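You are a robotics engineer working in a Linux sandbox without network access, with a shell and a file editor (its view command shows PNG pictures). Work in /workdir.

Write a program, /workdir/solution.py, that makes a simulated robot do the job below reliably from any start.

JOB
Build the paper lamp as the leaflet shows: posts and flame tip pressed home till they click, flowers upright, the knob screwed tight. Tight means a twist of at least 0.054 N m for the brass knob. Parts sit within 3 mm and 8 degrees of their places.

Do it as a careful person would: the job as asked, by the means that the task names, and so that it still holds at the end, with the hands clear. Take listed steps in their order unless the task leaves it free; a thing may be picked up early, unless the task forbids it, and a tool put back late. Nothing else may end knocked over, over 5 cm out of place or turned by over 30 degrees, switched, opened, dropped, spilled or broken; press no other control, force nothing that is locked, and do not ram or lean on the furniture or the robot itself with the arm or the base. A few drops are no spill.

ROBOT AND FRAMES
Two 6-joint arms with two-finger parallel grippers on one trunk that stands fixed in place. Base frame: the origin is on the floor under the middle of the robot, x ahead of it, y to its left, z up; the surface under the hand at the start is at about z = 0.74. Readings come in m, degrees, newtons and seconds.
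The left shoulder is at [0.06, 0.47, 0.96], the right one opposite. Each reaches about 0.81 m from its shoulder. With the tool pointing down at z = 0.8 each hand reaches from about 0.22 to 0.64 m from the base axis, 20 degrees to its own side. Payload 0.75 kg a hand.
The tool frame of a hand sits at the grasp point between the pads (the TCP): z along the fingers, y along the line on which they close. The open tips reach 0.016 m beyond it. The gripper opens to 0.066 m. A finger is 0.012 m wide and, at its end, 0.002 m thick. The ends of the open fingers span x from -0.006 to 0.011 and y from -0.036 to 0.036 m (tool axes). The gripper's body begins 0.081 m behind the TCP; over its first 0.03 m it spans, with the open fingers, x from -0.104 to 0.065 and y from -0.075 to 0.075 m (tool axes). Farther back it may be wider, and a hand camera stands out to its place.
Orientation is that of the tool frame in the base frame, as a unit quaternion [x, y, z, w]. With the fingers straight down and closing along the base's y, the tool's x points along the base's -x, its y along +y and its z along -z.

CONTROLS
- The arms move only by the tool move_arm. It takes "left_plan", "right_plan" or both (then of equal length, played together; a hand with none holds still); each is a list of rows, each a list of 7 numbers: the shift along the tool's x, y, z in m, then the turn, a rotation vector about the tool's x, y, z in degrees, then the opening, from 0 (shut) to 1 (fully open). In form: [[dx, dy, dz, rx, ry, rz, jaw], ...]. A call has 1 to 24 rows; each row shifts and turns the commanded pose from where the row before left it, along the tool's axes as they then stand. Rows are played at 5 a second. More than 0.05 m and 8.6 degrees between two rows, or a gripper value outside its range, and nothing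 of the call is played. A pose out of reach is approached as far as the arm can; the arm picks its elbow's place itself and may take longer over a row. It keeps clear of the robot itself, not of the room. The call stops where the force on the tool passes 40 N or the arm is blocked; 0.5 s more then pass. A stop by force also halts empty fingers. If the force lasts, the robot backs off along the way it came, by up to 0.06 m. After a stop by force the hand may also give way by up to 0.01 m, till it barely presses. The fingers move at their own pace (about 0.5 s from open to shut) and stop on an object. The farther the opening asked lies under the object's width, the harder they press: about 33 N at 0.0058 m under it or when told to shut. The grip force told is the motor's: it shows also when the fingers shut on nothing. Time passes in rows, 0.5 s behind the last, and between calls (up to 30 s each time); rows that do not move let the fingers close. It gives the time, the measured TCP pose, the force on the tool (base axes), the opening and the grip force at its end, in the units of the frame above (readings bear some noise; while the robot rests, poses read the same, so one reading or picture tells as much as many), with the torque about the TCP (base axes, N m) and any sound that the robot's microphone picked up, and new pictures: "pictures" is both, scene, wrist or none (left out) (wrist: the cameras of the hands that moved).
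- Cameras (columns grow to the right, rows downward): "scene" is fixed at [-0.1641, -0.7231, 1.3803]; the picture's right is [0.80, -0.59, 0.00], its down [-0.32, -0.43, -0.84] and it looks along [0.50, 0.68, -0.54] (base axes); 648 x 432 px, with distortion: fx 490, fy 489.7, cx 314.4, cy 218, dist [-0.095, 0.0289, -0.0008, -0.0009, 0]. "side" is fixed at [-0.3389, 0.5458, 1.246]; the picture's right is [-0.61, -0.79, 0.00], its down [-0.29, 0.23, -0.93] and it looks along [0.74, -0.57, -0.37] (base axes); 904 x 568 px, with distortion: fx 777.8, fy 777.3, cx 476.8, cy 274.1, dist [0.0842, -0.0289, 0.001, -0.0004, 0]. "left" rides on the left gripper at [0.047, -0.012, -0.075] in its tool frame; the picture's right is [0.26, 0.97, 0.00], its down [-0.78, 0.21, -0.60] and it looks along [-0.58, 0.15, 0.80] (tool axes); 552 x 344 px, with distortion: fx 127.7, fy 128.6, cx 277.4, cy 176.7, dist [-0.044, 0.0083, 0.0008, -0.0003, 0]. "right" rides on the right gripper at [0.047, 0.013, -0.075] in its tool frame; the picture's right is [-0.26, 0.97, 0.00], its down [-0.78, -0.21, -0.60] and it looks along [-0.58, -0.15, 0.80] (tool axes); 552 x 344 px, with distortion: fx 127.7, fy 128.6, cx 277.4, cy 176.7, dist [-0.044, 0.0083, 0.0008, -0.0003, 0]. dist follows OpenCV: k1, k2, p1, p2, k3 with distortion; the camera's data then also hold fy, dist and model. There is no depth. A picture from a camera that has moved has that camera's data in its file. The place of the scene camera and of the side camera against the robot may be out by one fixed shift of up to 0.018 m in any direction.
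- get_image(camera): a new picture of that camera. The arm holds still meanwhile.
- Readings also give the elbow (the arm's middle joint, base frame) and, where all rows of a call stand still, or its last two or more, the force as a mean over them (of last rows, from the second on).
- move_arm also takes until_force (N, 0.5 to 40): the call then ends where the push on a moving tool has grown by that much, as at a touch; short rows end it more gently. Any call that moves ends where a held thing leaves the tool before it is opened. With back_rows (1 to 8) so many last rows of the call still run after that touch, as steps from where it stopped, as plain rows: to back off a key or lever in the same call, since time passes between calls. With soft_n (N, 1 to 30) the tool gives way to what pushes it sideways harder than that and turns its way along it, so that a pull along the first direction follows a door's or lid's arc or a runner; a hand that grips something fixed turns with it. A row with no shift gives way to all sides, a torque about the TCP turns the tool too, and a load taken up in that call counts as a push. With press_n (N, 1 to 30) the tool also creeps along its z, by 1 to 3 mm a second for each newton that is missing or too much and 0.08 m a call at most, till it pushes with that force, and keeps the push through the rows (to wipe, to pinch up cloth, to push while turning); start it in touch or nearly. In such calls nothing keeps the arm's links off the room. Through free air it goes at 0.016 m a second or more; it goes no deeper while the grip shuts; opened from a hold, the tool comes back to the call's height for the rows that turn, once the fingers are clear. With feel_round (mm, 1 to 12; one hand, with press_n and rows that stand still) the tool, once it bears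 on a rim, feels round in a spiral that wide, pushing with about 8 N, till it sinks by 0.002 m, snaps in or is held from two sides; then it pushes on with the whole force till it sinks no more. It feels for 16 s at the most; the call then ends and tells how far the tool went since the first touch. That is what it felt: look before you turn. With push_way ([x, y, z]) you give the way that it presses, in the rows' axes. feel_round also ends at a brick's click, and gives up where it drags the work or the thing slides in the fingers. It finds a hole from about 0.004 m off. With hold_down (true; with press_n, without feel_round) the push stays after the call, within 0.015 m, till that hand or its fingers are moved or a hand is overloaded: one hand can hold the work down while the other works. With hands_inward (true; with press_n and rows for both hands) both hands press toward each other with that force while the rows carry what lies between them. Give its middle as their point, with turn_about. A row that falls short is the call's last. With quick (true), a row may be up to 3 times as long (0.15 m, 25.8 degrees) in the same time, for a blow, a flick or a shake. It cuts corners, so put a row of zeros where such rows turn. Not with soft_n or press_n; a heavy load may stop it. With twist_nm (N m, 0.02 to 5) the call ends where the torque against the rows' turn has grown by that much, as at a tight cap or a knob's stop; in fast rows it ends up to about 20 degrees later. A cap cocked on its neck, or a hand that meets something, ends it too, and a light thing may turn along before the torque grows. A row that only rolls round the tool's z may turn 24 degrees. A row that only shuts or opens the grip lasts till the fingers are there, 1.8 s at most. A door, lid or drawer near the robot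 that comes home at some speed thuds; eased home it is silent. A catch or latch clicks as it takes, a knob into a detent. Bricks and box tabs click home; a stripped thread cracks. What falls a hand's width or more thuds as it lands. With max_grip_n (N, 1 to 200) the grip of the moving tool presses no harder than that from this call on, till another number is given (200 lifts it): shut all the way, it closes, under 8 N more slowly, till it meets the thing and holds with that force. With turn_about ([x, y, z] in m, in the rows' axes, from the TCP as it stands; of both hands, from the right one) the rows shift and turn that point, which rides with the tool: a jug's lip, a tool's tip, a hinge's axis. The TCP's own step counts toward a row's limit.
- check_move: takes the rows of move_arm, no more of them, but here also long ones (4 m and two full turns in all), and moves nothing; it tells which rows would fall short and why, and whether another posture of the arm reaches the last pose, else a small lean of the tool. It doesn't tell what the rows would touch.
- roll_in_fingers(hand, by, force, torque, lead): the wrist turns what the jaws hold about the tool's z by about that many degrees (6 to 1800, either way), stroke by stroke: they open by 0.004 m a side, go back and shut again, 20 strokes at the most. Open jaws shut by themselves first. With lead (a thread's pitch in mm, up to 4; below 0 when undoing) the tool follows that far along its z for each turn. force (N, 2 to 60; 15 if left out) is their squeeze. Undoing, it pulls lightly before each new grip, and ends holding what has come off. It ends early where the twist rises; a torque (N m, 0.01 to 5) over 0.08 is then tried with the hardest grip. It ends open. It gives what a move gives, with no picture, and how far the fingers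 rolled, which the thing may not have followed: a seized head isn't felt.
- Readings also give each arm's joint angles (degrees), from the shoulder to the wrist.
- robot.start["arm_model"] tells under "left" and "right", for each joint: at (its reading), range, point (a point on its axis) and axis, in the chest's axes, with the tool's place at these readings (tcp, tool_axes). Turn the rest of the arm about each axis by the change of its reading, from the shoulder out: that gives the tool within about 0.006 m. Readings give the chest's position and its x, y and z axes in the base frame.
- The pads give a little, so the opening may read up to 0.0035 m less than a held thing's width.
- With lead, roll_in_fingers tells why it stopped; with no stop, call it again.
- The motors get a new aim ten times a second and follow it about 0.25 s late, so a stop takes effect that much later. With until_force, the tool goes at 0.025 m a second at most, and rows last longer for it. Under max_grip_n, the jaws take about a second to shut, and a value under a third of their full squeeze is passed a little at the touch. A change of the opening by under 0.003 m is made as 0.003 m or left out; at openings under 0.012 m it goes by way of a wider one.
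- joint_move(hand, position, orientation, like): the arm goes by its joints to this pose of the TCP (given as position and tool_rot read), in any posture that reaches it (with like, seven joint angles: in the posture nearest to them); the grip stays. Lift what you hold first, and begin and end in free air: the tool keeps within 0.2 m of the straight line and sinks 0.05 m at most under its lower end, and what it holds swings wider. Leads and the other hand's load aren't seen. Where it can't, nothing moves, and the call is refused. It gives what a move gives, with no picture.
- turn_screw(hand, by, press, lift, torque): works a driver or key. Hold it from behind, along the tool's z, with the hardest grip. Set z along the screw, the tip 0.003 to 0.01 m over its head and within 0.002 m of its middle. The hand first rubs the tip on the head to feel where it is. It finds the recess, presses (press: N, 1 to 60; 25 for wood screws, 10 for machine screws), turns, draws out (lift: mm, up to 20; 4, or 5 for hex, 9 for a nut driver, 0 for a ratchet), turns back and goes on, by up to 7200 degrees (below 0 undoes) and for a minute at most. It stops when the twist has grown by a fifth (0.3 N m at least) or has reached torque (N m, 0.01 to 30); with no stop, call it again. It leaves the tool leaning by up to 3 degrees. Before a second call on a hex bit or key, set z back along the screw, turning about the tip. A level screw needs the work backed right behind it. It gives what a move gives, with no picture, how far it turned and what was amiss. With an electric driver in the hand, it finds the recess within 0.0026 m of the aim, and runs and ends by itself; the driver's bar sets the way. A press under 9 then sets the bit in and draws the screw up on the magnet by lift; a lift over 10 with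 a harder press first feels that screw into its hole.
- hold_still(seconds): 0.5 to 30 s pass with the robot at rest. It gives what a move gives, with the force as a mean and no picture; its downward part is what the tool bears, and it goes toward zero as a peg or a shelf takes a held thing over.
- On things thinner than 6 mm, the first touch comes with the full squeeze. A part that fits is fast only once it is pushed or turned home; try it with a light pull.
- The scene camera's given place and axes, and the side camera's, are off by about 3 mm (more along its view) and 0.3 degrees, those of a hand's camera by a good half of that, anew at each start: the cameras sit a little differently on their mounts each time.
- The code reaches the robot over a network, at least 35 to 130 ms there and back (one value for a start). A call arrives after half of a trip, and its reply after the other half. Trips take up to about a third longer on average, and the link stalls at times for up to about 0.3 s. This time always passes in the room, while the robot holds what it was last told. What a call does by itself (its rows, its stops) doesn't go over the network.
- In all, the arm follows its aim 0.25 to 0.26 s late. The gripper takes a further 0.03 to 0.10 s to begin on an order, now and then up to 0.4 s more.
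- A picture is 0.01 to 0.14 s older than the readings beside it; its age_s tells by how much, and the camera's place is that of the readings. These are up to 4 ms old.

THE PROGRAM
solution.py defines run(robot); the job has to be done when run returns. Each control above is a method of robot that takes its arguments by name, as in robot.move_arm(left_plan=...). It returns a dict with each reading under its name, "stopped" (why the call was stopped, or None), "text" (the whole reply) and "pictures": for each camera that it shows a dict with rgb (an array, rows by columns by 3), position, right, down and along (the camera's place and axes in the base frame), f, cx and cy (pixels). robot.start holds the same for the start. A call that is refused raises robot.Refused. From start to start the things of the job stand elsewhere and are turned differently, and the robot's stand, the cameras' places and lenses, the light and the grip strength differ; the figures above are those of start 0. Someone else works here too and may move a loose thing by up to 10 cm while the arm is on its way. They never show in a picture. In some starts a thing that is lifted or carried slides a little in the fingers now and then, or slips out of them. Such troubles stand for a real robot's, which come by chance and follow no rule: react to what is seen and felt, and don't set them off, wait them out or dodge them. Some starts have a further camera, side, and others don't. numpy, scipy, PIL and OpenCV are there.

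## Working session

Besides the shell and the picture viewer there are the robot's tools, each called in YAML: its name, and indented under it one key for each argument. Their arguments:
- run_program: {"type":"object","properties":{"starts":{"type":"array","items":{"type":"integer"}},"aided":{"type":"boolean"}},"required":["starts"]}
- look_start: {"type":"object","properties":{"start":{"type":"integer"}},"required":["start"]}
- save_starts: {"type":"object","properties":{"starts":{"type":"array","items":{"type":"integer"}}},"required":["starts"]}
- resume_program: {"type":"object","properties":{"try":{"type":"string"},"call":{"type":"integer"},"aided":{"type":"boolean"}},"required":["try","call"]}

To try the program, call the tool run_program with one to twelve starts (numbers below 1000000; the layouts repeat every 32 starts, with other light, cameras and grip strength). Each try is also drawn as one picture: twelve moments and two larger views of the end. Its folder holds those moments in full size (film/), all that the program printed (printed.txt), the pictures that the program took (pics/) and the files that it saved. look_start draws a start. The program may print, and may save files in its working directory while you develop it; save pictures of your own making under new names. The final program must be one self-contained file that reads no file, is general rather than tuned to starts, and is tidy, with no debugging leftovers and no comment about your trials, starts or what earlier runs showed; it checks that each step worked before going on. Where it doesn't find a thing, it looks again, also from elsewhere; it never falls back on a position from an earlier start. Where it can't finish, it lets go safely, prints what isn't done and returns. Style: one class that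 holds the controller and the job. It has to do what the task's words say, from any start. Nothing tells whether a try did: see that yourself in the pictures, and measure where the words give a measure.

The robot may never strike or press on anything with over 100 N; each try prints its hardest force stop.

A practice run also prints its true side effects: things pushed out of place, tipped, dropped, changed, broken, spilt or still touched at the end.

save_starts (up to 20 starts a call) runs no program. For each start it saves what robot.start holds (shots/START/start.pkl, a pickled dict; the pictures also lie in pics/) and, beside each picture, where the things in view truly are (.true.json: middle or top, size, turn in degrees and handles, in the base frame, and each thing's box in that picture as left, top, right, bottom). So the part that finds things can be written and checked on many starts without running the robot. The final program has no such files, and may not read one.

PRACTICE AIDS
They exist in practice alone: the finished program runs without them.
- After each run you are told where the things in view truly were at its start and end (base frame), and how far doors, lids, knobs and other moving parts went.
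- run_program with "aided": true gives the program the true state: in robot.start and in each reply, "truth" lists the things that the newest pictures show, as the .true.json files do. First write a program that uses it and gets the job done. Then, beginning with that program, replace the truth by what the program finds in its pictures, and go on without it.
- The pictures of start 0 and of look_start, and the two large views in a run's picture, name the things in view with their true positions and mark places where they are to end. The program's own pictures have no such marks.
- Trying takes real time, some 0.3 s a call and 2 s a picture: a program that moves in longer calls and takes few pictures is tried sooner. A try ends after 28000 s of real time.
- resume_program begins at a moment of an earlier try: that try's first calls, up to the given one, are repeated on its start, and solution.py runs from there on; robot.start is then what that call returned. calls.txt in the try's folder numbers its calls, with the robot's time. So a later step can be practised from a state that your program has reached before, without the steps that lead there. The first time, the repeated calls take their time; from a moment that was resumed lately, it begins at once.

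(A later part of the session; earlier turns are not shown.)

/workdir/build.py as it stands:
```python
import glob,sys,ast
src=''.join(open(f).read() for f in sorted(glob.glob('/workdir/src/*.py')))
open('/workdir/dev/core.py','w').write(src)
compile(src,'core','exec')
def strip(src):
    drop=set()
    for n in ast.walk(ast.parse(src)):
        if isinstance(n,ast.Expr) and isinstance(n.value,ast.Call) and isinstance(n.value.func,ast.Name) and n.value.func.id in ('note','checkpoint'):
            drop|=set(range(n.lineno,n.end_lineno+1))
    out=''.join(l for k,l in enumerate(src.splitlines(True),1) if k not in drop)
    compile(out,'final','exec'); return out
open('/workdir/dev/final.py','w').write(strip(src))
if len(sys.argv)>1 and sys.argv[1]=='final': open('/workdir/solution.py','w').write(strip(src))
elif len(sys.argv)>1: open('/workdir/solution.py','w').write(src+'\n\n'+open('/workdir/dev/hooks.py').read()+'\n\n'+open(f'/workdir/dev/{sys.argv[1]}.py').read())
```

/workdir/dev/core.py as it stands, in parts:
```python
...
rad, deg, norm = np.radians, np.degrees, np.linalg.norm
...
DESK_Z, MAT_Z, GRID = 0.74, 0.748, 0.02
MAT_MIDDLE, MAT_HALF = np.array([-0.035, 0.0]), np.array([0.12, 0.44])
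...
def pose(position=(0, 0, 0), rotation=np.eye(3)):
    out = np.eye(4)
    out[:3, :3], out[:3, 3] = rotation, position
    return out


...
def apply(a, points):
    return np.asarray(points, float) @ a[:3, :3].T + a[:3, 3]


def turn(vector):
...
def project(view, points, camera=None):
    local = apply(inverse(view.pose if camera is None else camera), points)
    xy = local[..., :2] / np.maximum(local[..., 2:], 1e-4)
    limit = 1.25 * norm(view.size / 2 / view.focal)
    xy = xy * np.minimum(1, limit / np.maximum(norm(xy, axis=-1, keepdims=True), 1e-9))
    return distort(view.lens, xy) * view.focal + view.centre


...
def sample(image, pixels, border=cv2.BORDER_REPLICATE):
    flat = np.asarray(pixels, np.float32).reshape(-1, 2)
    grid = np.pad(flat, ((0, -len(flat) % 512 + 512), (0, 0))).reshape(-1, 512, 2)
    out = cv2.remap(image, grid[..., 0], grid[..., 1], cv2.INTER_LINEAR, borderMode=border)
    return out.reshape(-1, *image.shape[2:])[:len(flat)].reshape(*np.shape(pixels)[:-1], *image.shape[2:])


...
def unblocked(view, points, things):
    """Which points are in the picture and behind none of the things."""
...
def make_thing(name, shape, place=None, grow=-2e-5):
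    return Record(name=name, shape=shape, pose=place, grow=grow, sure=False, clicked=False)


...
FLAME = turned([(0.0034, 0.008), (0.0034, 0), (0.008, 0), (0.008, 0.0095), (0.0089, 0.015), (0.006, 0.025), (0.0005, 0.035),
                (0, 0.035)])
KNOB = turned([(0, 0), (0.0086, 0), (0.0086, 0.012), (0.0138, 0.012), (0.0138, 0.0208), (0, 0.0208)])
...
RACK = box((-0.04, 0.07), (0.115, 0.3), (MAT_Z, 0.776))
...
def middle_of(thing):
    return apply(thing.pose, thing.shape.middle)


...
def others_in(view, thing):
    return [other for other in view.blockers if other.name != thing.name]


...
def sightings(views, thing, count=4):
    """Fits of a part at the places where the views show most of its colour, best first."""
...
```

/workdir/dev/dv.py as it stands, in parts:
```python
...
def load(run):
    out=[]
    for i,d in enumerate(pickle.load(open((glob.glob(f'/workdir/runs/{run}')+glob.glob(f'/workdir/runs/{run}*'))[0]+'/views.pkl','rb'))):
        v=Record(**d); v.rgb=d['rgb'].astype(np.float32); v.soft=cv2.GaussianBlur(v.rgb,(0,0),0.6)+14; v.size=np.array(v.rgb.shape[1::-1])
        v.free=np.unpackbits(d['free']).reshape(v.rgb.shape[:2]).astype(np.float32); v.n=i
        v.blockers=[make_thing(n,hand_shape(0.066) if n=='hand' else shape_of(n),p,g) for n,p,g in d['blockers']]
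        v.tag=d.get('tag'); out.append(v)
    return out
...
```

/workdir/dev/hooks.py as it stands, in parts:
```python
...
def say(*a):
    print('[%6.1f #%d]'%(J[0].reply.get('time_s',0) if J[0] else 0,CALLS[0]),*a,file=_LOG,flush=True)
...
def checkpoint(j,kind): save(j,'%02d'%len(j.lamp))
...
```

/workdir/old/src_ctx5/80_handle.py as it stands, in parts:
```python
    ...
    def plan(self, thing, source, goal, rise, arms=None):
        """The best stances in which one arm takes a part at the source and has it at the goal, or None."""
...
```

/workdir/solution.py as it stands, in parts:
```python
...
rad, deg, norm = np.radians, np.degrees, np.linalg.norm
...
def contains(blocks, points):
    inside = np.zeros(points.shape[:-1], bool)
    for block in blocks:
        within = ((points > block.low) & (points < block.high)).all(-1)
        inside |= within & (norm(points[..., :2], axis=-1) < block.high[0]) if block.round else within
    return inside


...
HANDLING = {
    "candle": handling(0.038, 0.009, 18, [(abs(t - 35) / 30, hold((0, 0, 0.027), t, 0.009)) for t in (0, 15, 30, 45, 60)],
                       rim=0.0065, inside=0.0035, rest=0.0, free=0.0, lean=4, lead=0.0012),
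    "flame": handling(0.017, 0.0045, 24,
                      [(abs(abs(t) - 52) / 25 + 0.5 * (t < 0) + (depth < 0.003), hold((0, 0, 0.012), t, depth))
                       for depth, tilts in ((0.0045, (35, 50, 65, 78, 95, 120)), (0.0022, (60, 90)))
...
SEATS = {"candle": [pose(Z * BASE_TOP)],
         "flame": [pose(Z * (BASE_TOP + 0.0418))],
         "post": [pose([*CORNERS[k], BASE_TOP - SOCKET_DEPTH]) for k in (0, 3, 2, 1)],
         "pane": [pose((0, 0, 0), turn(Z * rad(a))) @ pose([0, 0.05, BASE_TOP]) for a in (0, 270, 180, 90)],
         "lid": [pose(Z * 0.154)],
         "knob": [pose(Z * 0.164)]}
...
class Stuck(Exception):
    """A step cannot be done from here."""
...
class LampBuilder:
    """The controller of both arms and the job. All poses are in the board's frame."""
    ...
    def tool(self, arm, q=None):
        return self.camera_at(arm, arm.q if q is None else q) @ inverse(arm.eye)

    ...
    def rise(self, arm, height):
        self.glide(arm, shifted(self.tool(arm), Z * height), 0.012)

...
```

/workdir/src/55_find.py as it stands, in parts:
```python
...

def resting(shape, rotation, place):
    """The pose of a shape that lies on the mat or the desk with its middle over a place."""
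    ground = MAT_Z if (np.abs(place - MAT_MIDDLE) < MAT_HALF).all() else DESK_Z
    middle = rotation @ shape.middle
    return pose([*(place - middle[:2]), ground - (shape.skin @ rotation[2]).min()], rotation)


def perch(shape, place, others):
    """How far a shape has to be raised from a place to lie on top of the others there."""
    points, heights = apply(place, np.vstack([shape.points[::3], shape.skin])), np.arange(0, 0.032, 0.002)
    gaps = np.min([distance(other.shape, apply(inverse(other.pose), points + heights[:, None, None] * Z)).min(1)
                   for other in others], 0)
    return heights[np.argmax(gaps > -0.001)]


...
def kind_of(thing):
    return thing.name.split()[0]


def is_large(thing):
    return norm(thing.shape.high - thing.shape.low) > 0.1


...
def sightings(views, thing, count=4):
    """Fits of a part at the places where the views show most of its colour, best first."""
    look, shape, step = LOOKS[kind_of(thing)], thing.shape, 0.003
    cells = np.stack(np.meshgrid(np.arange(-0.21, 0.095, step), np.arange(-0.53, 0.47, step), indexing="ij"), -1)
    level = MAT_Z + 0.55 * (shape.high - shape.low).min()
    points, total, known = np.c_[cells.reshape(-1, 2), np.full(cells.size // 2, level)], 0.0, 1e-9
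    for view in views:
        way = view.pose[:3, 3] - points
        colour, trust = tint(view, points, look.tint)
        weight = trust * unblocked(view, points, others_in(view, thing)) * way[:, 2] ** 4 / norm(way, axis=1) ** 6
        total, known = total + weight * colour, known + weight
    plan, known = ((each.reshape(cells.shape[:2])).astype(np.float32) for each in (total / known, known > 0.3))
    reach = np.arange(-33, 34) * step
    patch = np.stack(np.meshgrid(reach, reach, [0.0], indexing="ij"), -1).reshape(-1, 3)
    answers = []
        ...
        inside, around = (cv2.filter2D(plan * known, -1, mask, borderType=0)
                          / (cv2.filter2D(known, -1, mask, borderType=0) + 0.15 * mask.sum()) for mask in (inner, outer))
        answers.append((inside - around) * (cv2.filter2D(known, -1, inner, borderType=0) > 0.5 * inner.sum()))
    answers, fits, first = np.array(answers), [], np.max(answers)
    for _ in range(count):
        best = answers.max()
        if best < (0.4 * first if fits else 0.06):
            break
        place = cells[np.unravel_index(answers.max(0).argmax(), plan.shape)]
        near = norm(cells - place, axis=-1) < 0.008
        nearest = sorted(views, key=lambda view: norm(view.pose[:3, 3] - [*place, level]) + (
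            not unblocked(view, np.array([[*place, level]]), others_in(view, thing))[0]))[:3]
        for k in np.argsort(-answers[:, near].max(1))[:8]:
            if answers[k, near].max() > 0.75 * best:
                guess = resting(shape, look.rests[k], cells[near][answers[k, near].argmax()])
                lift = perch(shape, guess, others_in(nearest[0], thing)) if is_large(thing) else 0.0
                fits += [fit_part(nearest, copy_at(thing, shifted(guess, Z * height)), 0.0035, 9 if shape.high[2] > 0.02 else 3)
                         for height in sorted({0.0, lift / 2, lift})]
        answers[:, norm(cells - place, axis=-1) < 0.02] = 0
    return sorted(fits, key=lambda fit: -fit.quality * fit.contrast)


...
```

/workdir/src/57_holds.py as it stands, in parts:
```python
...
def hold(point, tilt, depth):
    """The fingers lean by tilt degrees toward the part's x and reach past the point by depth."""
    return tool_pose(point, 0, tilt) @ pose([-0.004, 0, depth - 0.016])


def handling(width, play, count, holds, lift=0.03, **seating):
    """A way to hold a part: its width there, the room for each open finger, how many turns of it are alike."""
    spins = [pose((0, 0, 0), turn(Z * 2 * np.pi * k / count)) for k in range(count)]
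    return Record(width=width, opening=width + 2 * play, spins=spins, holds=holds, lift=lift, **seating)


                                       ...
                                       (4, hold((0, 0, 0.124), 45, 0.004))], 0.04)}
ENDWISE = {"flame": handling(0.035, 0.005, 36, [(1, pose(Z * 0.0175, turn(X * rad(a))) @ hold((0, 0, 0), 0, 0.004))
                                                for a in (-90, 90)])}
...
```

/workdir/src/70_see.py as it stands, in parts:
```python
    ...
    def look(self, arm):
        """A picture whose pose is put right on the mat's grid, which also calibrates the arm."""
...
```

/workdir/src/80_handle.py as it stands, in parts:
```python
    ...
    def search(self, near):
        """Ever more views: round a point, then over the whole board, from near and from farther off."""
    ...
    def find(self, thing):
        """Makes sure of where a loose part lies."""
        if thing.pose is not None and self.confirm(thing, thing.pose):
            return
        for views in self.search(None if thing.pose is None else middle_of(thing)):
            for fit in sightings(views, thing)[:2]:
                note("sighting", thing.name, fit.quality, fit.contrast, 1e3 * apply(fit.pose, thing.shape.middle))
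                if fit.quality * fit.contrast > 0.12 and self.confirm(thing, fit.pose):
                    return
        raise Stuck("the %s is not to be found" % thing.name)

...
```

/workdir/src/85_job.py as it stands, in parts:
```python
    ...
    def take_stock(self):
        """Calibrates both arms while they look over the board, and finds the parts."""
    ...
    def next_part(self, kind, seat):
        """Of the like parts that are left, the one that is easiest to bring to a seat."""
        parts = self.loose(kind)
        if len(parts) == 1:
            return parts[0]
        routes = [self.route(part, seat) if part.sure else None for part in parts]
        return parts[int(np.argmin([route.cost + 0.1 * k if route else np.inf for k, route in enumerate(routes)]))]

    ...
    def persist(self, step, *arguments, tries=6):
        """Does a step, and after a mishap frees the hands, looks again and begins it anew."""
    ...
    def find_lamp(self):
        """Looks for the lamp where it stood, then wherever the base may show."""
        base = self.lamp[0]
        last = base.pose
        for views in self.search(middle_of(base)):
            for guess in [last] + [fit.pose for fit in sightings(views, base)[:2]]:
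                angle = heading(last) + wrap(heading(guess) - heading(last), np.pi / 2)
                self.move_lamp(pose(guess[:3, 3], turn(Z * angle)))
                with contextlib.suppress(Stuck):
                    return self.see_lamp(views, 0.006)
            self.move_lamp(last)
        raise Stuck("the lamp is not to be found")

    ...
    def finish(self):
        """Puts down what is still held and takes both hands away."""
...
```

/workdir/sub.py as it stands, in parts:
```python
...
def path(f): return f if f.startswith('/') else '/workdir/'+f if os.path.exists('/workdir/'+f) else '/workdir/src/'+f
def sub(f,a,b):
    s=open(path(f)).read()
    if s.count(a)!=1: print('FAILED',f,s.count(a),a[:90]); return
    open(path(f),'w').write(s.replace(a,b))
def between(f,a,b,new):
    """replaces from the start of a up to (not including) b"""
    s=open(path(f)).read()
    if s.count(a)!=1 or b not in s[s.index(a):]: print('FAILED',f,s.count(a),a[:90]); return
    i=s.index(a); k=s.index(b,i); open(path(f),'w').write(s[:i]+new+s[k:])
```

```bash
cd /workdir && cat mont.py | head -20; python3 - <<'E'
import cv2,numpy as np
ims=[cv2.imread(f'runs/048_start1003/pics/{n}_left.png') for n in (747,750,777,780)]
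ims=[cv2.resize(i[40:240,150:400],None,fx=2.4,fy=2.4,interpolation=cv2.INTER_CUBIC) for i in ims]
cv2.imwrite('/tmp/a.png',np.vstack([np.hstack(ims[:2]),np.hstack(ims[2:])]))
E
grep -n "" runs/048_start1003/calls.txt | sed -n 560,625p | awk '{printf "%s %s %s | ", $1,$2,$4}'
```

```text
import sys
from PIL import Image,ImageDraw
def mont(files,out,cols=2,scale=2,crop=None):
    ims=[]
    for f in files:
        im=Image.open(f).convert('RGB') if isinstance(f,str) else Image.fromarray(f)
        if crop: im=im.crop(crop)
        im=im.resize((int(im.width*scale),int(im.height*scale)),Image.LANCZOS)
        if isinstance(f,str): ImageDraw.Draw(im).text((3,3),f.split('/')[-1],fill=(255,255,0))
        ims.append(im)
    w=max(i.width for i in ims);h=max(i.height for i in ims)
    W=Image.new('RGB',(w*cols,h*((len(ims)+cols-1)//cols)))
    for i,im in enumerate(ims): W.paste(im,(w*(i%cols),h*(i//cols)))
    W.save(out)
if __name__=='__main__':
    import glob
    run=glob.glob('runs/%s*'%sys.argv[1])[0]; cols=int(sys.argv[2]); scale=float(sys.argv[3])
    crop=None if sys.argv[4]=='-' else tuple(map(int,sys.argv[4].split(',')))
    fs=[sorted(glob.glob(f'{run}/pics/{a}*.png'))[0] for a in sys.argv[5:]]
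    mont(fs,'pics/a.png',cols,scale,crop)
560:560 693.3 move_arm | 561:561 694.3 move_arm | 562:562 695.7 move_arm | 563:563 695.7 get_image | 564:564 695.9 check_move | 565:565 698.7 move_arm | 566:566 698.8 get_image | 567:567 699.9 check_move | 568:568 704.8 move_arm | 569:569 704.9 get_image | 570:570 705.1 check_move | 571:571 706.9 move_arm | 572:572 707.0 get_image | 573:573 709.4 move_arm | 574:574 709.5 check_move | 575:575 712.9 move_arm | 576:576 712.9 get_image | 577:577 714.0 move_arm | 578:578 715.0 move_arm | 579:579 716.0 move_arm | 580:580 717.1 move_arm | 581:581 717.2 get_image | 582:582 719.3 check_move | 583:583 724.7 move_arm | 584:584 724.8 check_move | 585:585 725.8 move_arm | 586:586 725.8 get_image | 587:587 726.2 check_move | 588:588 728.2 move_arm | 589:589 728.3 get_image | 590:590 728.7 check_move | 591:591 731.1 move_arm | 592:592 731.1 get_image | 593:593 732.7 move_arm | 594:594 733.5 move_arm | 595:595 734.4 move_arm | 596:596 735.8 move_arm | 597:597 735.9 get_image | 598:598 736.1 check_move | 599:599 740.5 move_arm | 600:600 740.5 get_image | 601:601 741.7 check_move | 602:602 745.1 move_arm | 603:603 746.1 move_arm | 604:604 746.2 check_move | 605:605 749.2 move_arm | 606:606 749.3 get_image | 607:607 750.4 move_arm | 608:608 751.4 move_arm | 609:609 752.3 move_arm | 610:610 753.5 move_arm | 611:611 753.5 get_image | 612:612 754.0 check_move | 613:613 756.7 move_arm | 614:614 757.5 move_arm | 615:615 758.5 move_arm | 616:616 759.8 move_arm | 617:617 760.1 check_move | 618:618 764.0 move_arm | 619:619 764.1 get_image | 620:620 764.4 check_move | 621:621 767.1 move_arm | 622:622 767.2 get_image | 623:623 768.1 check_move | 624:624 770.1 move_arm | 625:625 770.1 get_image | 
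```

View /tmp/a.png

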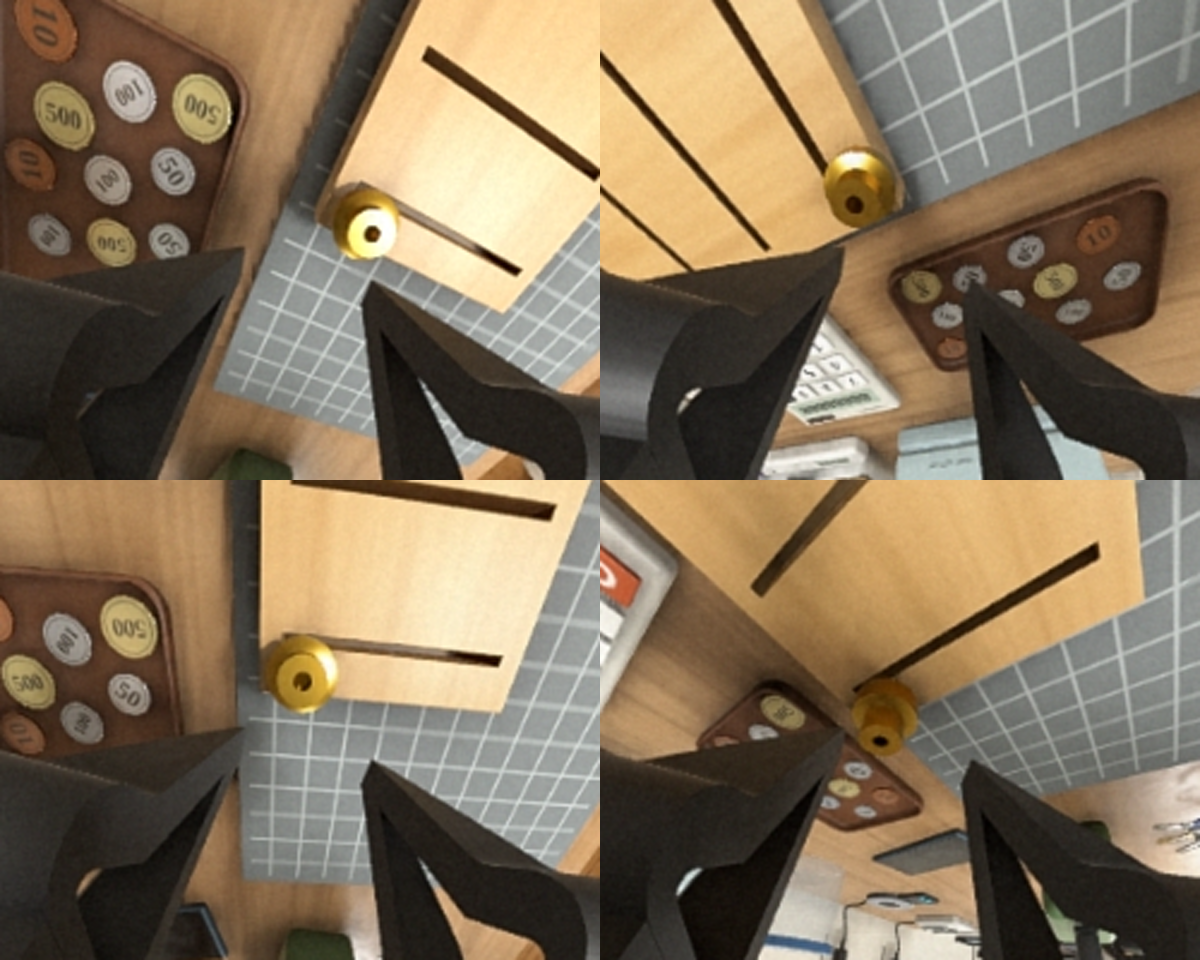

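```bash
cd /workdir && for d in runs/0[2-4]*; do if ! grep -q INJECT $d/printed.txt $d/log.txt 2>/dev/null; then if [ -f $d/log.txt ]; then n=$(grep -n -m3 "left the tool" $d/log.txt | cut -d: -f1 | head -1); if [ -n "$n" ]; then echo "$d $(head -$n $d/log.txt | grep SAVED | tail -1 | cut -c1-40) :: $(sed -n ${n}p $d/log.txt | cut -c1-90) :: $(tail -3 $d/log.txt | grep -o -E 'ALL DONE|GAVE UP')"; fi; fi; fi; done; ls -d runs/0[2-4]* | wc -l; cat dev/drop.py
```

```text
runs/029_start4 [ 683.8 #561] SAVED 11 561 :: [ 699.2 #574]    !! move_arm stopped in row 3 (right hand): the held thing left the tool;  :: ALL DONE
runs/030_start7 [ 687.0 #571] SAVED 11 571 :: [ 708.1 #588]    !! move_arm stopped in row 3 (right hand): the held thing left the tool;  :: ALL DONE
runs/031_start5 [ 744.8 #612] SAVED 12 612 :: [1174.0 #902]    !! move_arm stopped in row 2 (right hand): the held thing left the tool;  :: ALL DONE
runs/031_start6 [ 886.7 #782] SAVED 11 782 :: [ 904.7 #799]    !! move_arm stopped in row 4 (right hand): the held thing left the tool;  :: ALL DONE
runs/033_start35 [ 899.2 #719] SAVED 12 719 :: [ 913.5 #730]    !! move_arm stopped in row 3 (left hand): the held thing left the tool; t :: ALL DONE
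runs/038_start20 [ 824.9 #674] SAVED 12 674 :: [1246.0 #955]    !! move_arm stopped in row 1 (right hand): the held thing left the tool;  :: ALL DONE
runs/038_start23 [1058.7 #784] SAVED 12 784 :: [1072.2 #795]    !! move_arm stopped in row 3 (left hand): the held thing left the tool; t :: ALL DONE
135
_pick=LampBuilder.pick_up; _DONE=set(); _R=[None]
def pick_up(s,thing,stance):
    if _R[0] is None: _R[0]=np.random.default_rng(int(abs(sum(s.robot.start['left_position']))*1e4))
    r=_R[0]
    if thing.name not in _DONE:
        _DONE.add(thing.name)
        if r.random()<{'pane':0.4,'lid':0.6,'knob':0.6}.get(kind_of(thing),0.1):
            arm=stance.arm; h=r.uniform(0.012,0.03)
            s.make_room(arm); s.take(thing,stance); s.rise(arm,h); say('INJECT drop',thing.name,round(h*1e3))
            s.set_opening(arm,stance.way.opening); s.rise(arm,0.02); s.set_opening(arm,0.0)
            raise Stuck('regripped')
    return _pick(s,thing,stance)
LampBuilder.pick_up=pick_up
@guarded
def run(j):
    try:
        if not globals().get('RESUME'): j.build()
        else:
            steps=[(k,s) for k,ss in SEATS.items() for s in ss]
            for n in range(len(j.lamp)-1,len(steps)):
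                k,s=steps[n]
                if n==2: j.persist(j.prepare_site)
                j.persist(j.install,j.next_part(k,s),s); checkpoint(j,k)
        say('ALL DONE')
    except Stuck as e: say('GAVE UP',e,traceback.format_exc()[-600:]); print('GAVE UP',e)
    j.finish()
```

```bash
cd /workdir && cat > /tmp/c.py <<'E'
import sys; sys.path.insert(0,'/workdir/dev')
from dv import *
rows=[]
def val(soft,grey):
    r,g,b=np.moveaxis(np.log(soft/grey),-1,0); return (g-b)-1.3*(r-g), g-b
for run in ['047_start261','047_start264','047_start266','047_start276','047_start282','047_start283','046_start226','046_start229','046_start234','046_start239','046_start244']:
    try: V=load(run)
    except Exception as e: print(run,e); continue
    kn=[];rk=[]
    for v in V:
        k=[b for b in v.blockers if b.name=='knob']
        if k and v.held is None and len(v.lamp) in (3,12) and norm(v.pose[:3,3]-middle_of(k[0]))<0.2:
            P=middle_of(k[0])+np.random.default_rng(0).uniform(-1,1,(60,3))*0.006
            ok=unblocked(v,P,others_in(v,k[0]))
            if ok.sum()>40: kn.append(np.percentile(val(sample(v.soft,project(v,P[ok])),v.grey)[0],[25,50,75]))
        if len(v.lamp)==12 and v.held is None and v.side=='left':
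            P=np.random.default_rng(0).uniform([-0.035,0.12,0.7765],[0.065,0.295,0.7765],(300,3))
            ok=unblocked(v,P,v.blockers)
            if ok.sum()>100: rk.append(np.percentile(val(sample(v.soft,project(v,P[ok])),v.grey)[0],[25,50,90]))
    print(run,'knob',np.array(kn)[:8,1] if kn else None,'\n      rack',np.array(rk)[:4].ravel() if rk else None)
E
python3 /tmp/c.py
```

```text
047_start261 knob [ 0.62  0.61  0.61] 
      rack [ 0.04  0.05  0.07]
047_start264 knob [ 0.04  0.55  0.58  0.20  0.34  0.61  0.62  0.62] 
      rack None
047_start266 knob [ 0.63  0.62  0.61  0.59  0.63  0.56] 
      rack [ 0.09  0.13  0.17  0.08  0.09  0.11]
047_start276 knob [ 0.58  0.60  0.57] 
      rack None
047_start282 knob [ 0.60  0.57  0.57  0.62  0.59  0.60] 
      rack None
047_start283 knob [ 0.57  0.62  0.55  0.54  0.62  0.59  0.56] 
      rack None
046_start226 knob [ 0.63  0.63] 
      rack None
046_start229 knob [ 0.61  0.61  0.60  0.68  0.58  0.60] 
      rack [ 0.04  0.05  0.07  0.13  0.15  0.16  0.05  0.07  0.08]
046_start234 knob [ 0.61  0.39  0.62  0.55  0.60  0.58] 
      rack [ 0.07  0.08  0.10  0.07  0.08  0.10]
046_start239 knob [ 0.58  0.60  0.62  0.58  0.58  0.64  0.43  0.58] 
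      rack None
046_start244 knob [ 0.61  0.59  0.58  0.57  0.63  0.58] 
      rack [ 0.11  0.15  0.18  0.11  0.12  0.16]
```

```bash
cd /workdir && cp -r src old/src_ctx13 && cat > /tmp/p.py <<'E'
from sub import *
between('55_find.py','def resting(shape, rotation, place):','def perch(','''def ground(places, others=()):
    """The height of what a part would lie on: the desk, the mat, or the rack, the base or the lid among the others."""
    heights = np.where((np.abs(places - MAT_MIDDLE) < MAT_HALF).all(-1), MAT_Z, DESK_Z)
    for other in (each for each in others if each.name in ("board", "base", "lid")):
        slab, local = other.shape.solids[0], (places - other.pose[:2, 3]) @ other.pose[:2, :2]
        over = ((local > slab.low[:2]) & (local < slab.high[:2])).all(-1)
        heights = np.maximum(heights, over * (other.pose[2, 3] + slab.high[2]))
    return heights


def resting(shape, rotation, place, others=()):
    """The pose of a shape that lies on the ground with its middle over a place."""
    middle = rotation @ shape.middle
    return pose([*(place - middle[:2]), ground(place, others) - (shape.skin @ rotation[2]).min()], rotation)


''')
sub('55_find.py','''    level = MAT_Z + 0.55 * (shape.high - shape.low).min()
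    points, total, known = np.c_[cells.reshape(-1, 2), np.full(cells.size // 2, level)], 0.0, 1e-9
''','''    floors = others_in(views[0], thing) if look.tint == "yellow" else []
    levels = np.maximum(ground(cells, floors), MAT_Z) + 0.55 * (shape.high - shape.low).min()
    points, total, known = np.c_[cells.reshape(-1, 2), levels.ravel()], 0.0, 1e-9
''')
sub('55_find.py','''        place = cells[np.unravel_index(answers.max(0).argmax(), plan.shape)]
        near = norm(cells - place, axis=-1) < 0.008
        nearest = sorted(views, key=lambda view: norm(view.pose[:3, 3] - [*place, level]) + (
            not unblocked(view, np.array([[*place, level]]), others_in(view, thing))[0]))[:3]
''','''        point = points[answers.max(0).argmax()]
        near = norm(cells - point[:2], axis=-1) < 0.008
        nearest = sorted(views, key=lambda view: norm(view.pose[:3, 3] - point) + (
            not unblocked(view, point[None], others_in(view, thing))[0]))[:3]
''')
sub('55_find.py','cells[near][answers[k, near].argmax()])','cells[near][answers[k, near].argmax()], floors)')
between('57_holds.py','ENDWISE = ','SEATS = ','''TURNING = {
    "flame": handling(0.035, 0.005, 36,
                      [(1, pose(Z * 0.0175, turn(X * rad(a))) @ hold((0, 0, 0), 0, 0.004)) for a in (-90, 90)]),
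    "knob": handling(0.017, 0.006, 18, [(1 + 0.5 * (t < 0), hold((0, 0, 0.005), t, 0.003)) for t in (125, 145, -125, -145)])}
''')
sub('80_handle.py','ENDWISE','TURNING')
E
PYTHONPATH=/workdir python3 /tmp/p.py; grep -n "ENDWISE\|TURNING" src/*; cat sub.py; python3 build.py; grep -n "def sightings" -A12 src/55_find.py; grep -n "def search" -A12 src/70_see.py | tail -14
```

```text
src/57_holds.py:42:TURNING = {
src/80_handle.py:144:        return self.at_rest(thing)[:4] + self.at_rest(thing, TURNING)
import os
def path(f): return f if f.startswith('/') else '/workdir/'+f if os.path.exists('/workdir/'+f) else '/workdir/src/'+f
def sub(f,a,b):
    s=open(path(f)).read()
    if s.count(a)!=1: print('FAILED',f,s.count(a),a[:90]); return
    open(path(f),'w').write(s.replace(a,b))
def between(f,a,b,new):
    """replaces from the start of a up to (not including) b"""
    s=open(path(f)).read()
    if s.count(a)!=1 or b not in s[s.index(a):]: print('FAILED',f,s.count(a),a[:90]); return
    i=s.index(a); k=s.index(b,i); open(path(f),'w').write(s[:i]+new+s[k:])
111:def sightings(views, thing, count=4):
112-    """Fits of a part at the places where the views show most of its colour, best first."""
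113-    look, shape, step = LOOKS[kind_of(thing)], thing.shape, 0.003
114-    cells = np.stack(np.meshgrid(np.arange(-0.21, 0.095, step), np.arange(-0.53, 0.47, step), indexing="ij"), -1)
115-    floors = others_in(views[0], thing) if look.tint == "yellow" else []
116-    levels = np.maximum(ground(cells, floors), MAT_Z) + 0.55 * (shape.high - shape.low).min()
117-    points, total, known = np.c_[cells.reshape(-1, 2), levels.ravel()], 0.0, 1e-9
118-    for view in views:
119-        way = view.pose[:3, 3] - points
120-        colour, trust = tint(view, points, look.tint)
121-        weight = trust * unblocked(view, points, others_in(view, thing)) * way[:, 2] ** 4 / norm(way, axis=1) ** 6
122-        total, known = total + weight * colour, known + weight
123-    plan, known = ((each.reshape(cells.shape[:2])).astype(np.float32) for each in (total / known, known > 0.3))
46:    def search_grid(self, arm, view, marks, span):
47-        """Finds the grid from far off."""
48-        fits = [fit_grid(marks, guess) for guess in grid_guesses(marks, view.pose, self.tool(arm)[:3, 3], span)]
49-        return max(fits, key=lambda each: each.hits, default=Record(hits=0, share=0.0))
50-
51-    def right_cell(self, arm, view, marks, fit):
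52-        """A grid fit may be off by whole cells: the edges of what stands on the mat tell which cell is which."""
53-        steps = (0, 1, -1) if arm.lessons else (0, 1, -1, 2, -2, 3, -3)
54-        cameras = [shifted(fit.pose, GRID * np.array([i, j, 0])) for i in steps for j in steps]
55-        known = [self.board] + [thing for thing in self.things if thing.pose is not None and thing is not arm.held]
56-        evidence = np.array([edge_evidence(view, camera, known) for camera in cameras])
57-        note("cells", evidence[0], evidence[1:].max(), evidence.argmax())
58-        if evidence.max() > (1.5 * evidence[0] + 15 if arm.lessons else evidence[0]):
```

```bash
cd /workdir && grep -n "def search(" -B1 -A12 src/*.py | cut -c1-150; cat > /tmp/p.py <<'E'
from sub import *
sub('80_handle.py','''        for views in self.search(None if thing.pose is None else middle_of(thing)):''','''        for views in filter(None, self.search(None if thing.pose is None else middle_of(thing))):''')
sub('85_job.py','''        for views in self.search(middle_of(base)):''','''        for views in filter(None, self.search(middle_of(base))):''')
E
PYTHONPATH=/workdir python3 /tmp/p.py; python3 build.py
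cat > /tmp/s.py <<'E'
import sys; sys.path.insert(0,'/workdir/dev')
from dv import *
runs=sorted(glob.glob('/workdir/runs/04[1-7]_*/views.pkl'))[int(sys.argv[1])::2]
for f in runs:
    run=f.split('/')[-2]; V=load(run)
    views=[v for v in V[:10] if v.sure and not any(b.name=='lid' for b in v.blockers)]
    if len(views)<5: continue
    after={b.name:b for b in V[10].blockers}
    out=[]
    for v in views:
        for n in ('lid','candle'): v.blockers.append(make_thing(n,after[n].shape,after[n].pose,0.002))
    for name,shape in (('flame',FLAME),('knob',KNOB)):
        t=make_thing(name,shape); fits=sightings(views,t)
        if not fits or name not in after: out.append(name+' none'); continue
        m=[apply(x.pose,shape.middle) for x in fits]
        far=[x.quality*x.contrast for x,p in zip(fits,m) if p[2]>0.768 and norm(p-m[0])>0.02]
        out.append('%s d=%.1f best %.2f raised %.2f'%(name,1e3*norm(m[0]-middle_of(after[name])),fits[0].quality*fits[0].contrast,max(far,default=0)))
        for v in views: v.blockers.append(make_thing(name,shape,fits[0].pose,0.002))
    print(run,*out,flush=True)
E
(python3 /tmp/s.py 0 > /tmp/s0.txt 2>&1 &  python3 /tmp/s.py 1 > /tmp/s1.txt 2>&1; wait); cat /tmp/s0.txt /tmp/s1.txt | wc -l; cat /tmp/s0.txt /tmp/s1.txt | grep -v -E "d=0.[0-9] best [0-9.]+ raised 0.00 knob d=0.[0-9] best [0-9.]+ raised 0.00"
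```

```text
src/80_handle.py-43-
src/80_handle.py:44:    def search(self, near):
src/80_handle.py-45-        """Ever more views: round a point, then over the whole board, from near and from farther off."""
src/80_handle.py-46-        if near is not None:
src/80_handle.py-47-            yield self.close_views([*near[:2], MAT_Z], 3, 0.2)
src/80_handle.py-48-        for span, arm in itertools.product((0.2, 0.27), [arm for arm in self.arms if arm.held is None]):
src/80_handle.py-49-            self.make_room(arm)
src/80_handle.py-50-            views = []
src/80_handle.py-51-            for point in SURVEY[arm.side]:
src/80_handle.py-52-                views += filter(None, [self.inspect(arm, [*point, MAT_Z], span, views[-1:])])
src/80_handle.py-53-            yield views
src/80_handle.py-54-
src/80_handle.py-55-    def find(self, thing):
src/80_handle.py-56-        """Makes sure of where a loose part lies."""
16
Traceback (most recent call last):
  File "/tmp/s.py", line 13, in <module>
    t=make_thing(name,shape); fits=sightings(views,t)
                                   ~~~~~~~~~^^^^^^^^^
  File "/workdir/dev/core.py", line 807, in sightings
    answers[:, norm(cells - place, axis=-1) < 0.02] = 0
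                            ^^^^^
NameError: name 'place' is not defined. Did you mean: 'plan'?
Traceback (most recent call last):
  File "/tmp/s.py", line 13, in <module>
    t=make_thing(name,shape); fits=sightings(views,t)
                                   ~~~~~~~~~^^^^^^^^^
  File "/workdir/dev/core.py", line 807, in sightings
    answers[:, norm(cells - place, axis=-1) < 0.02] = 0
                            ^^^^^
NameError: name 'place' is not defined. Did you mean: 'plan'?
```

```bash
cd /workdir && cat > /tmp/p.py <<'E'
from sub import *
sub('55_find.py','answers[:, norm(cells - place, axis=-1) < 0.02] = 0','answers[:, norm(cells - point[:2], axis=-1) < 0.02] = 0')
E
PYTHONPATH=/workdir python3 /tmp/p.py; python3 build.py
(python3 /tmp/s.py 0 > /tmp/s0.txt 2>&1 &  python3 /tmp/s.py 1 > /tmp/s1.txt 2>&1; wait); cat /tmp/s0.txt /tmp/s1.txt | wc -l; cat /tmp/s0.txt /tmp/s1.txt | grep -v -E "d=0.[0-9] best [0-9.]+ raised 0.00 knob d=0.[0-9] best [0-9.]+ raised 0.00"
```

```text
19
042_start47 flame d=0.0 best 0.64 raised 0.47 knob d=0.0 best 0.69 raised 0.26
042_start38 flame d=0.0 best 0.59 raised 0.47 knob d=0.0 best 0.46 raised 0.38
042_start48 flame d=0.0 best 0.82 raised 0.46 knob d=0.0 best 0.61 raised 0.31
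042_start50 flame d=0.0 best 0.58 raised 0.35 knob d=0.0 best 0.53 raised 0.26
042_start54 flame d=0.0 best 0.58 raised 0.46 knob d=0.0 best 0.63 raised 0.24
044_start167 flame d=0.0 best 0.71 raised 0.35 knob d=0.0 best 0.39 raised 0.23
044_start205 flame d=0.1 best 0.76 raised 0.44 knob d=0.1 best 0.60 raised 0.27
044_start215 flame d=0.0 best 0.76 raised 0.46 knob d=0.0 best 0.68 raised 0.33
045_start167 flame d=0.0 best 0.72 raised 0.36 knob d=0.0 best 0.38 raised 0.28
045_start205 flame d=0.0 best 0.71 raised 0.48 knob d=0.0 best 0.64 raised 0.31
045_start215 flame d=0.0 best 0.76 raised 0.46 knob d=0.0 best 0.68 raised 0.29
045_start224 flame d=0.0 best 0.75 raised 0.40 knob d=0.0 best 0.66 raised 0.30
046_start200 flame d=0.0 best 0.75 raised 0.45 knob d=0.0 best 0.61 raised 0.26
046_start226 flame d=0.0 best 0.75 raised 0.43 knob d=0.0 best 0.61 raised 0.27
046_start234 flame d=0.0 best 0.67 raised 0.44 knob d=0.1 best 0.41 raised 0.28
046_start244 flame d=0.0 best 0.73 raised 0.38 knob d=0.0 best 0.65 raised 0.26
047_start261 flame d=0.0 best 0.74 raised 0.48 knob d=0.0 best 0.71 raised 0.21
047_start266 flame d=0.0 best 0.68 raised 0.53 knob d=1.9 best 0.47 raised 0.37
047_start282 flame d=0.0 best 0.66 raised 0.47 knob d=0.0 best 0.58 raised 0.25
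```

```bash
cd /workdir && cat > /tmp/p.py <<'E'
from sub import *
between('55_find.py','def ground(places','def perch(','''def ground(places, rack=False):
    """The height of what a part would lie on: the desk, the mat or, if that counts, the rack."""
    on_rack = rack & ((places > RACK.low[:2]) & (places < RACK.high[:2])).all(-1)
    return np.select([on_rack, (np.abs(places - MAT_MIDDLE) < MAT_HALF).all(-1)], [RACK.high[2], MAT_Z], DESK_Z)


def resting(shape, rotation, place, rack=False):
    """The pose of a shape that lies on the ground with its middle over a place."""
    middle = rotation @ shape.middle
    return pose([*(place - middle[:2]), ground(place, rack) - (shape.skin @ rotation[2]).min()], rotation)


''')
sub('55_find.py','''    floors = others_in(views[0], thing) if look.tint == "yellow" else []
    levels = np.maximum(ground(cells, floors), MAT_Z)''','''    rack = look.tint == "yellow" and thing.pose is not None  # a small part that got lost may have fallen on it
    levels = np.maximum(ground(cells, rack), MAT_Z)''')
sub('55_find.py','.argmax()], floors)','.argmax()], rack)')
E
PYTHONPATH=/workdir python3 /tmp/p.py; python3 build.py; sed -i 's/t=make_thing(name,shape); /t=make_thing(name,shape,np.eye(4)); /' /tmp/s.py
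(python3 /tmp/s.py 0 > /tmp/s0.txt 2>&1 &  python3 /tmp/s.py 1 > /tmp/s1.txt 2>&1; wait); cat /tmp/s0.txt /tmp/s1.txt | wc -l; cat /tmp/s0.txt /tmp/s1.txt | grep -v -E "d=0.[0-9] best [0-9.]+ raised 0.00 knob d=0.[0-9] best [0-9.]+ raised 0.00"; grep SAVED runs/047*/log.txt | grep -E "SAVED 1[12]"
```

```text
19
042_start47 flame d=0.0 best 0.64 raised 0.47 knob d=0.0 best 0.69 raised 0.26
042_start38 flame d=0.0 best 0.59 raised 0.47 knob d=0.0 best 0.46 raised 0.38
042_start48 flame d=0.0 best 0.82 raised 0.46 knob d=0.0 best 0.61 raised 0.31
042_start50 flame d=0.0 best 0.58 raised 0.35 knob d=0.0 best 0.53 raised 0.26
042_start54 flame d=0.0 best 0.58 raised 0.46 knob d=0.0 best 0.63 raised 0.24
044_start167 flame d=0.0 best 0.71 raised 0.35 knob d=0.0 best 0.39 raised 0.23
044_start205 flame d=0.1 best 0.76 raised 0.44 knob d=0.1 best 0.60 raised 0.27
044_start215 flame d=0.0 best 0.76 raised 0.46 knob d=0.0 best 0.68 raised 0.33
045_start167 flame d=0.0 best 0.72 raised 0.36 knob d=0.0 best 0.38 raised 0.28
045_start205 flame d=0.0 best 0.71 raised 0.48 knob d=0.0 best 0.64 raised 0.31
045_start215 flame d=0.0 best 0.76 raised 0.46 knob d=0.0 best 0.68 raised 0.29
045_start224 flame d=0.0 best 0.75 raised 0.40 knob d=0.0 best 0.66 raised 0.30
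046_start200 flame d=0.0 best 0.75 raised 0.45 knob d=0.0 best 0.61 raised 0.26
046_start226 flame d=0.0 best 0.75 raised 0.43 knob d=0.0 best 0.61 raised 0.27
046_start234 flame d=0.0 best 0.67 raised 0.44 knob d=0.1 best 0.41 raised 0.28
046_start244 flame d=0.0 best 0.73 raised 0.38 knob d=0.0 best 0.65 raised 0.26
047_start261 flame d=0.0 best 0.74 raised 0.48 knob d=0.0 best 0.71 raised 0.21
047_start266 flame d=0.0 best 0.68 raised 0.53 knob d=1.9 best 0.47 raised 0.37
047_start282 flame d=0.0 best 0.66 raised 0.47 knob d=0.0 best 0.58 raised 0.25
runs/047_start261/log.txt:[ 810.2 #655] SAVED 11 655
runs/047_start261/log.txt:[ 849.8 #687] SAVED 12 687
runs/047_start264/log.txt:[ 761.8 #629] SAVED 11 629
runs/047_start264/log.txt:[ 799.4 #661] SAVED 12 661
runs/047_start266/log.txt:[ 790.9 #660] SAVED 11 660
runs/047_start266/log.txt:[ 826.8 #692] SAVED 12 692
runs/047_start276/log.txt:[ 778.8 #646] SAVED 11 646
runs/047_start276/log.txt:[ 819.5 #679] SAVED 12 679
runs/047_start282/log.txt:[ 783.5 #645] SAVED 11 645
runs/047_start282/log.txt:[ 829.6 #689] SAVED 12 689
runs/047_start283/log.txt:[ 952.1 #784] SAVED 11 784
runs/047_start283/log.txt:[ 990.6 #816] SAVED 12 816
```

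```bash
cd /workdir && cat > /tmp/p.py <<'E'
from sub import *
sub('55_find.py','''    rack = look.tint == "yellow" and thing.pose is not None  # a small part that got lost may have fallen on it
''','''    rack = not is_large(thing) and not any(contains([RACK], other.pose[:3, 3]) for other in others_in(views[0], thing))
''')
sub('55_find.py','''    """Fits of a part at the places where the views show most of its colour, best first."""''','''    """Fits of a part where the views show most of its colour, best first; a small one may also lie on the empty rack."""''')
E
PYTHONPATH=/workdir python3 /tmp/p.py
cat > dev/fall.py <<'E'
_R=[None]; _LEFT={'lid':1,'knob':5}; _travel=LampBuilder.travel; _ARM=[None]
_send2=LampBuilder.send
def send(s,arm,aims,opening=None,**o):
    if _ARM[0] is not arm: return _send2(s,arm,aims,opening,**o)
    _ARM[0]=None; r=_R[0]
    pts=[arm.aim,*aims]; dense=np.vstack([np.linspace(a,b,40) for a,b in zip(pts,pts[1:])])
    P=np.array([s.tool(arm,q)[:3,3] for q in dense]); L=np.r_[0,np.cumsum(norm(np.diff(P,axis=0),axis=1))]
    k=int(np.searchsorted(L,min(r.uniform(0.0,0.09),0.6*L[-1])))
    _send2(s,arm,[*aims[:k//40],dense[k]]); say('INJECT fall',arm.held.name,arm.held.pose[:3,3]*1000)
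    held=arm.held
    _send2(s,arm,[arm.aim],arm.way.opening); s.rise(arm,0.03); _send2(s,arm,[arm.aim],0.0)
    raise Stuck('regripped')
def travel(s,arm,goal,margin=0.02):
    if _R[0] is None: _R[0]=np.random.default_rng(int(abs(sum(s.robot.start['left_position']))*1e4)+SEED)
    if arm.held is not None and _LEFT.get(kind_of(arm.held),0)>0 and arm.way is HANDLING[kind_of(arm.held)] and (sys._getframe(1).f_code.co_name=='put_in'):
        _LEFT[kind_of(arm.held)]-=1; _ARM[0]=arm
    try: return _travel(s,arm,goal,margin)
    finally: _ARM[0]=None
LampBuilder.send=send; LampBuilder.travel=travel
_confirm=LampBuilder.confirm
def confirm(s,thing,place):
    ok=_confirm(s,thing,place); say('CONFIRM',thing.name,ok,(middle_of(thing) if ok else place[:3,3])*1000,'lean',round(deg(np.arccos(np.clip((thing.pose if ok else place)[2,2],-1,1))))); return ok
LampBuilder.confirm=confirm
@guarded
def run(j):
    try:
        if not globals().get('RESUME'): j.take_stock()
        steps=[(k,s) for k,ss in SEATS.items() for s in ss]
        for n in range(len(j.lamp)-1,len(steps)):
            k,s=steps[n]
            if n==2: j.persist(j.prepare_site)
            j.persist(j.install,j.next_part(k,s),s,tries=5+_LEFT.get(k,0)); checkpoint(j,k)
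        say('ALL DONE')
    except Stuck as e: say('GAVE UP',e,traceback.format_exc()[-600:]); print('GAVE UP',e)
    j.finish()
SEED=0
E
python3 build.py fall; echo "RESUME='047_start261/state_11.pkl'" >> solution.py; grep -n "Trouble" src/85_job.py; sed -n '/def persist/,/raise Stuck(reason)/p' src/85_job.py | grep note
```

```text
173:                print("Trouble: %s." % reason)
                note("TROUBLE", reason)
```

resume_program:
  try: "047_start261"
  call: 655

```text
start 261: the program ran to its end; ended at 1498 s after 538 calls; force stops 0; side effects: none; picture: runs/049_start261/film.png
truly, at the start (base frame, m): battery candle middle [0.324, 0.023, 0.773], turned 165.0 degrees; paper pane middle [0.485, 0.035, 0.815], turned 0.0 degrees; paper pane middle [0.485, 0.083, 0.815], turned 0.0 degrees; paper pane middle [0.485, 0.131, 0.815], turned 0.0 degrees; paper pane middle [0.485, 0.179, 0.815], turned 0.0 degrees; lattice lid middle [0.388, -0.534, 0.758], turned -116.0 degrees; flame tip middle [0.322, 0.236, 0.757], turned -139.0 degrees; grooved post middle [0.345, -0.289, 0.766], turned -138.0 degrees; grooved post middle [0.393, -0.289, 0.766], turned -138.0 degrees; grooved post middle [0.441, -0.289, 0.766], turned -138.0 degrees; grooved post middle [0.489, -0.289, 0.766], turned -138.0 degrees; brass knob middle [0.379, 0.148, 0.759], turned -45.0 degrees; lamp base middle [0.47, -0.1, 0.762], turned -90.0 degrees; grey craft board middle [0.435, -0.1, 0.758], turned -90.0 degrees; calculator clear button middle [0.591, 0.091, 0.756], slid to -0.0 (shut 0.0, open 0.002); calculator zero button middle [0.591, 0.064, 0.756], slid to -0.0 (shut 0.0, open 0.002)
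truly, at the end (base frame, m): battery candle middle [0.465, -0.097, 0.795], turned 70.0 degrees; paper pane middle [0.46, -0.048, 0.835], turned -175.0 degrees; paper pane middle [0.515, -0.094, 0.835], turned -86.0 degrees; paper pane middle [0.469, -0.148, 0.835], turned -175.0 degrees; paper pane middle [0.415, -0.102, 0.835], turned -85.0 degrees; lattice lid middle [0.465, -0.098, 0.912], turned -176.0 degrees; flame tip middle [0.465, -0.097, 0.83], turned 169.0 degrees; grooved post middle [0.419, -0.152, 0.834], turned 96.0 degrees; grooved post middle [0.51, -0.044, 0.834], turned 96.0 degrees; grooved post middle [0.519, -0.144, 0.834], turned 94.0 degrees; grooved post middle [0.411, -0.052, 0.834], turned 5.0 degrees; brass knob middle [0.465, -0.098, 0.924], turned 90.0 degrees; wind-up radio crank middle [0.502, 0.442, 0.839], turned to -0.0 degrees (shut 0.0, open 360.0); bunch of keys middle [0.383, 0.446, 0.743], turned 26.0 degrees; wind-up radio middle [0.502, 0.475, 0.782], turned -90.0 degrees; washers drawer middle [0.431, -0.804, 1.083], slid to 0.0 (shut 0.0, open 0.095)
truly, parts that move: calculator clear button slides from 0 (shut) to 2 (open) mm: -0 at the start, -0 to -0 on the way, -0 at the end; calculator zero button slides from 0 (shut) to 2 (open) mm: -0 at the start, -0 to -0 on the way, -0 at the end; calculator plus button slides from 0 (shut) to 2 (open) mm: -0 at the start, -0 to -0 on the way, -0 at the end; cash box right dial turns from 0 (shut) to 324 (open) degrees: 0 at the start, 0 to 0 on the way, 0 at the end; spares drawer slides from 0 (shut) to 95 (open) mm: 0 at the start, 0 to 0 on the way, 0 at the end; calculator equals button slides from 0 (shut) to 2 (open) mm: -0 at the start, -0 to -0 on the way, -0 at the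 end; washers drawer slides from 0 (shut) to 95 (open) mm: 0 at the start, 0 to 0 on the way, 0 at the end; calculator minus button slides from 0 (shut) to 2 (open) mm: -0 at the start, -0 to -0 on the way, -0 at the end
Trouble: the lid has slipped out of the fingers.
Trouble: the knob has slipped out of the fingers.
Trouble: the knob has slipped out of the fingers.
Trouble: the knob has slipped out of the fingers.
Trouble: the knob has slipped out of the fingers.
Trouble: the knob has slipped out of the fingers.
The knob is tight, with about 0.17 N m.
```

```bash
cd /workdir && grep -E "INJECT|CONFIRM|TROUBLE|DONE|GAVE|relay|route|detour" runs/049_start261/log.txt | cut -c1-130; python3 build.py fall; echo "RESUME='047_start282/state_11.pkl'" >> solution.py
```

```text
[ 816.7 #661] CONFIRM lid True [ -81.92 -433.70  758.92] lean 0
[ 816.7 #661]    route lid 0.46 right right 15.0 15.0
[ 830.1 #671] INJECT fall lid [ -80.65 -440.44  844.63]
[ 833.1 #674]    TROUBLE the lid has slipped out of the fingers
[ 840.7 #680] CONFIRM lid True [ -80.66 -441.43  758.67] lean 5
[ 840.7 #680]    route lid 0.36 right right 15.0 15.0
[ 883.0 #716]    route knob 2.16 left left 50.0 50.0
[ 901.3 #731] INJECT fall knob [-91.87 249.23 788.62]
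[ 904.5 #734]    TROUBLE the knob has slipped out of the fingers
[ 910.9 #740] CONFIRM knob True [-93.34 249.29 757.21] lean 1
[ 910.9 #740]    route knob 2.16 left left 50.0 50.0
[ 921.2 #749] INJECT fall knob [-101.65  242.19  864.89]
[ 924.4 #752]    TROUBLE the knob has slipped out of the fingers
[ 932.5 #758] CONFIRM knob True [-106.07  240.17  758.18] lean 7
[ 932.5 #758]    route knob 2.16 left left 50.0 50.0
[ 944.5 #768] INJECT fall knob [-107.15  240.13  782.11]
[ 947.7 #771]    TROUBLE the knob has slipped out of the fingers
[ 955.7 #777] CONFIRM knob True [-106.71  239.80  757.73] lean 15
[ 955.7 #777]    route knob 2.14 left left 50.0 50.0
[ 968.1 #787] INJECT fall knob [-115.92  238.81  812.75]
[ 971.3 #790]    TROUBLE the knob has slipped out of the fingers
[ 979.3 #796] CONFIRM knob True [-115.23  239.48  758.55] lean 7
[ 979.3 #796]    route knob 2.18 right right 35.0 35.0
[ 998.0 #811] INJECT fall knob [-116.75  235.16  801.80]
[1001.2 #814]    TROUBLE the knob has slipped out of the fingers
[1012.5 #822] CONFIRM knob True [-115.85  217.04  760.48] lean 66
[1012.5 #822]    relay knob [-108.18  216.82  756.30] 1.45 1.22
[1042.2 #847] CONFIRM knob True [-112.61  210.25  759.25] lean 70
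[1042.2 #847]    route knob 2.09 right right 35.0 35.0
[1495.1 #1191] ALL DONE
```

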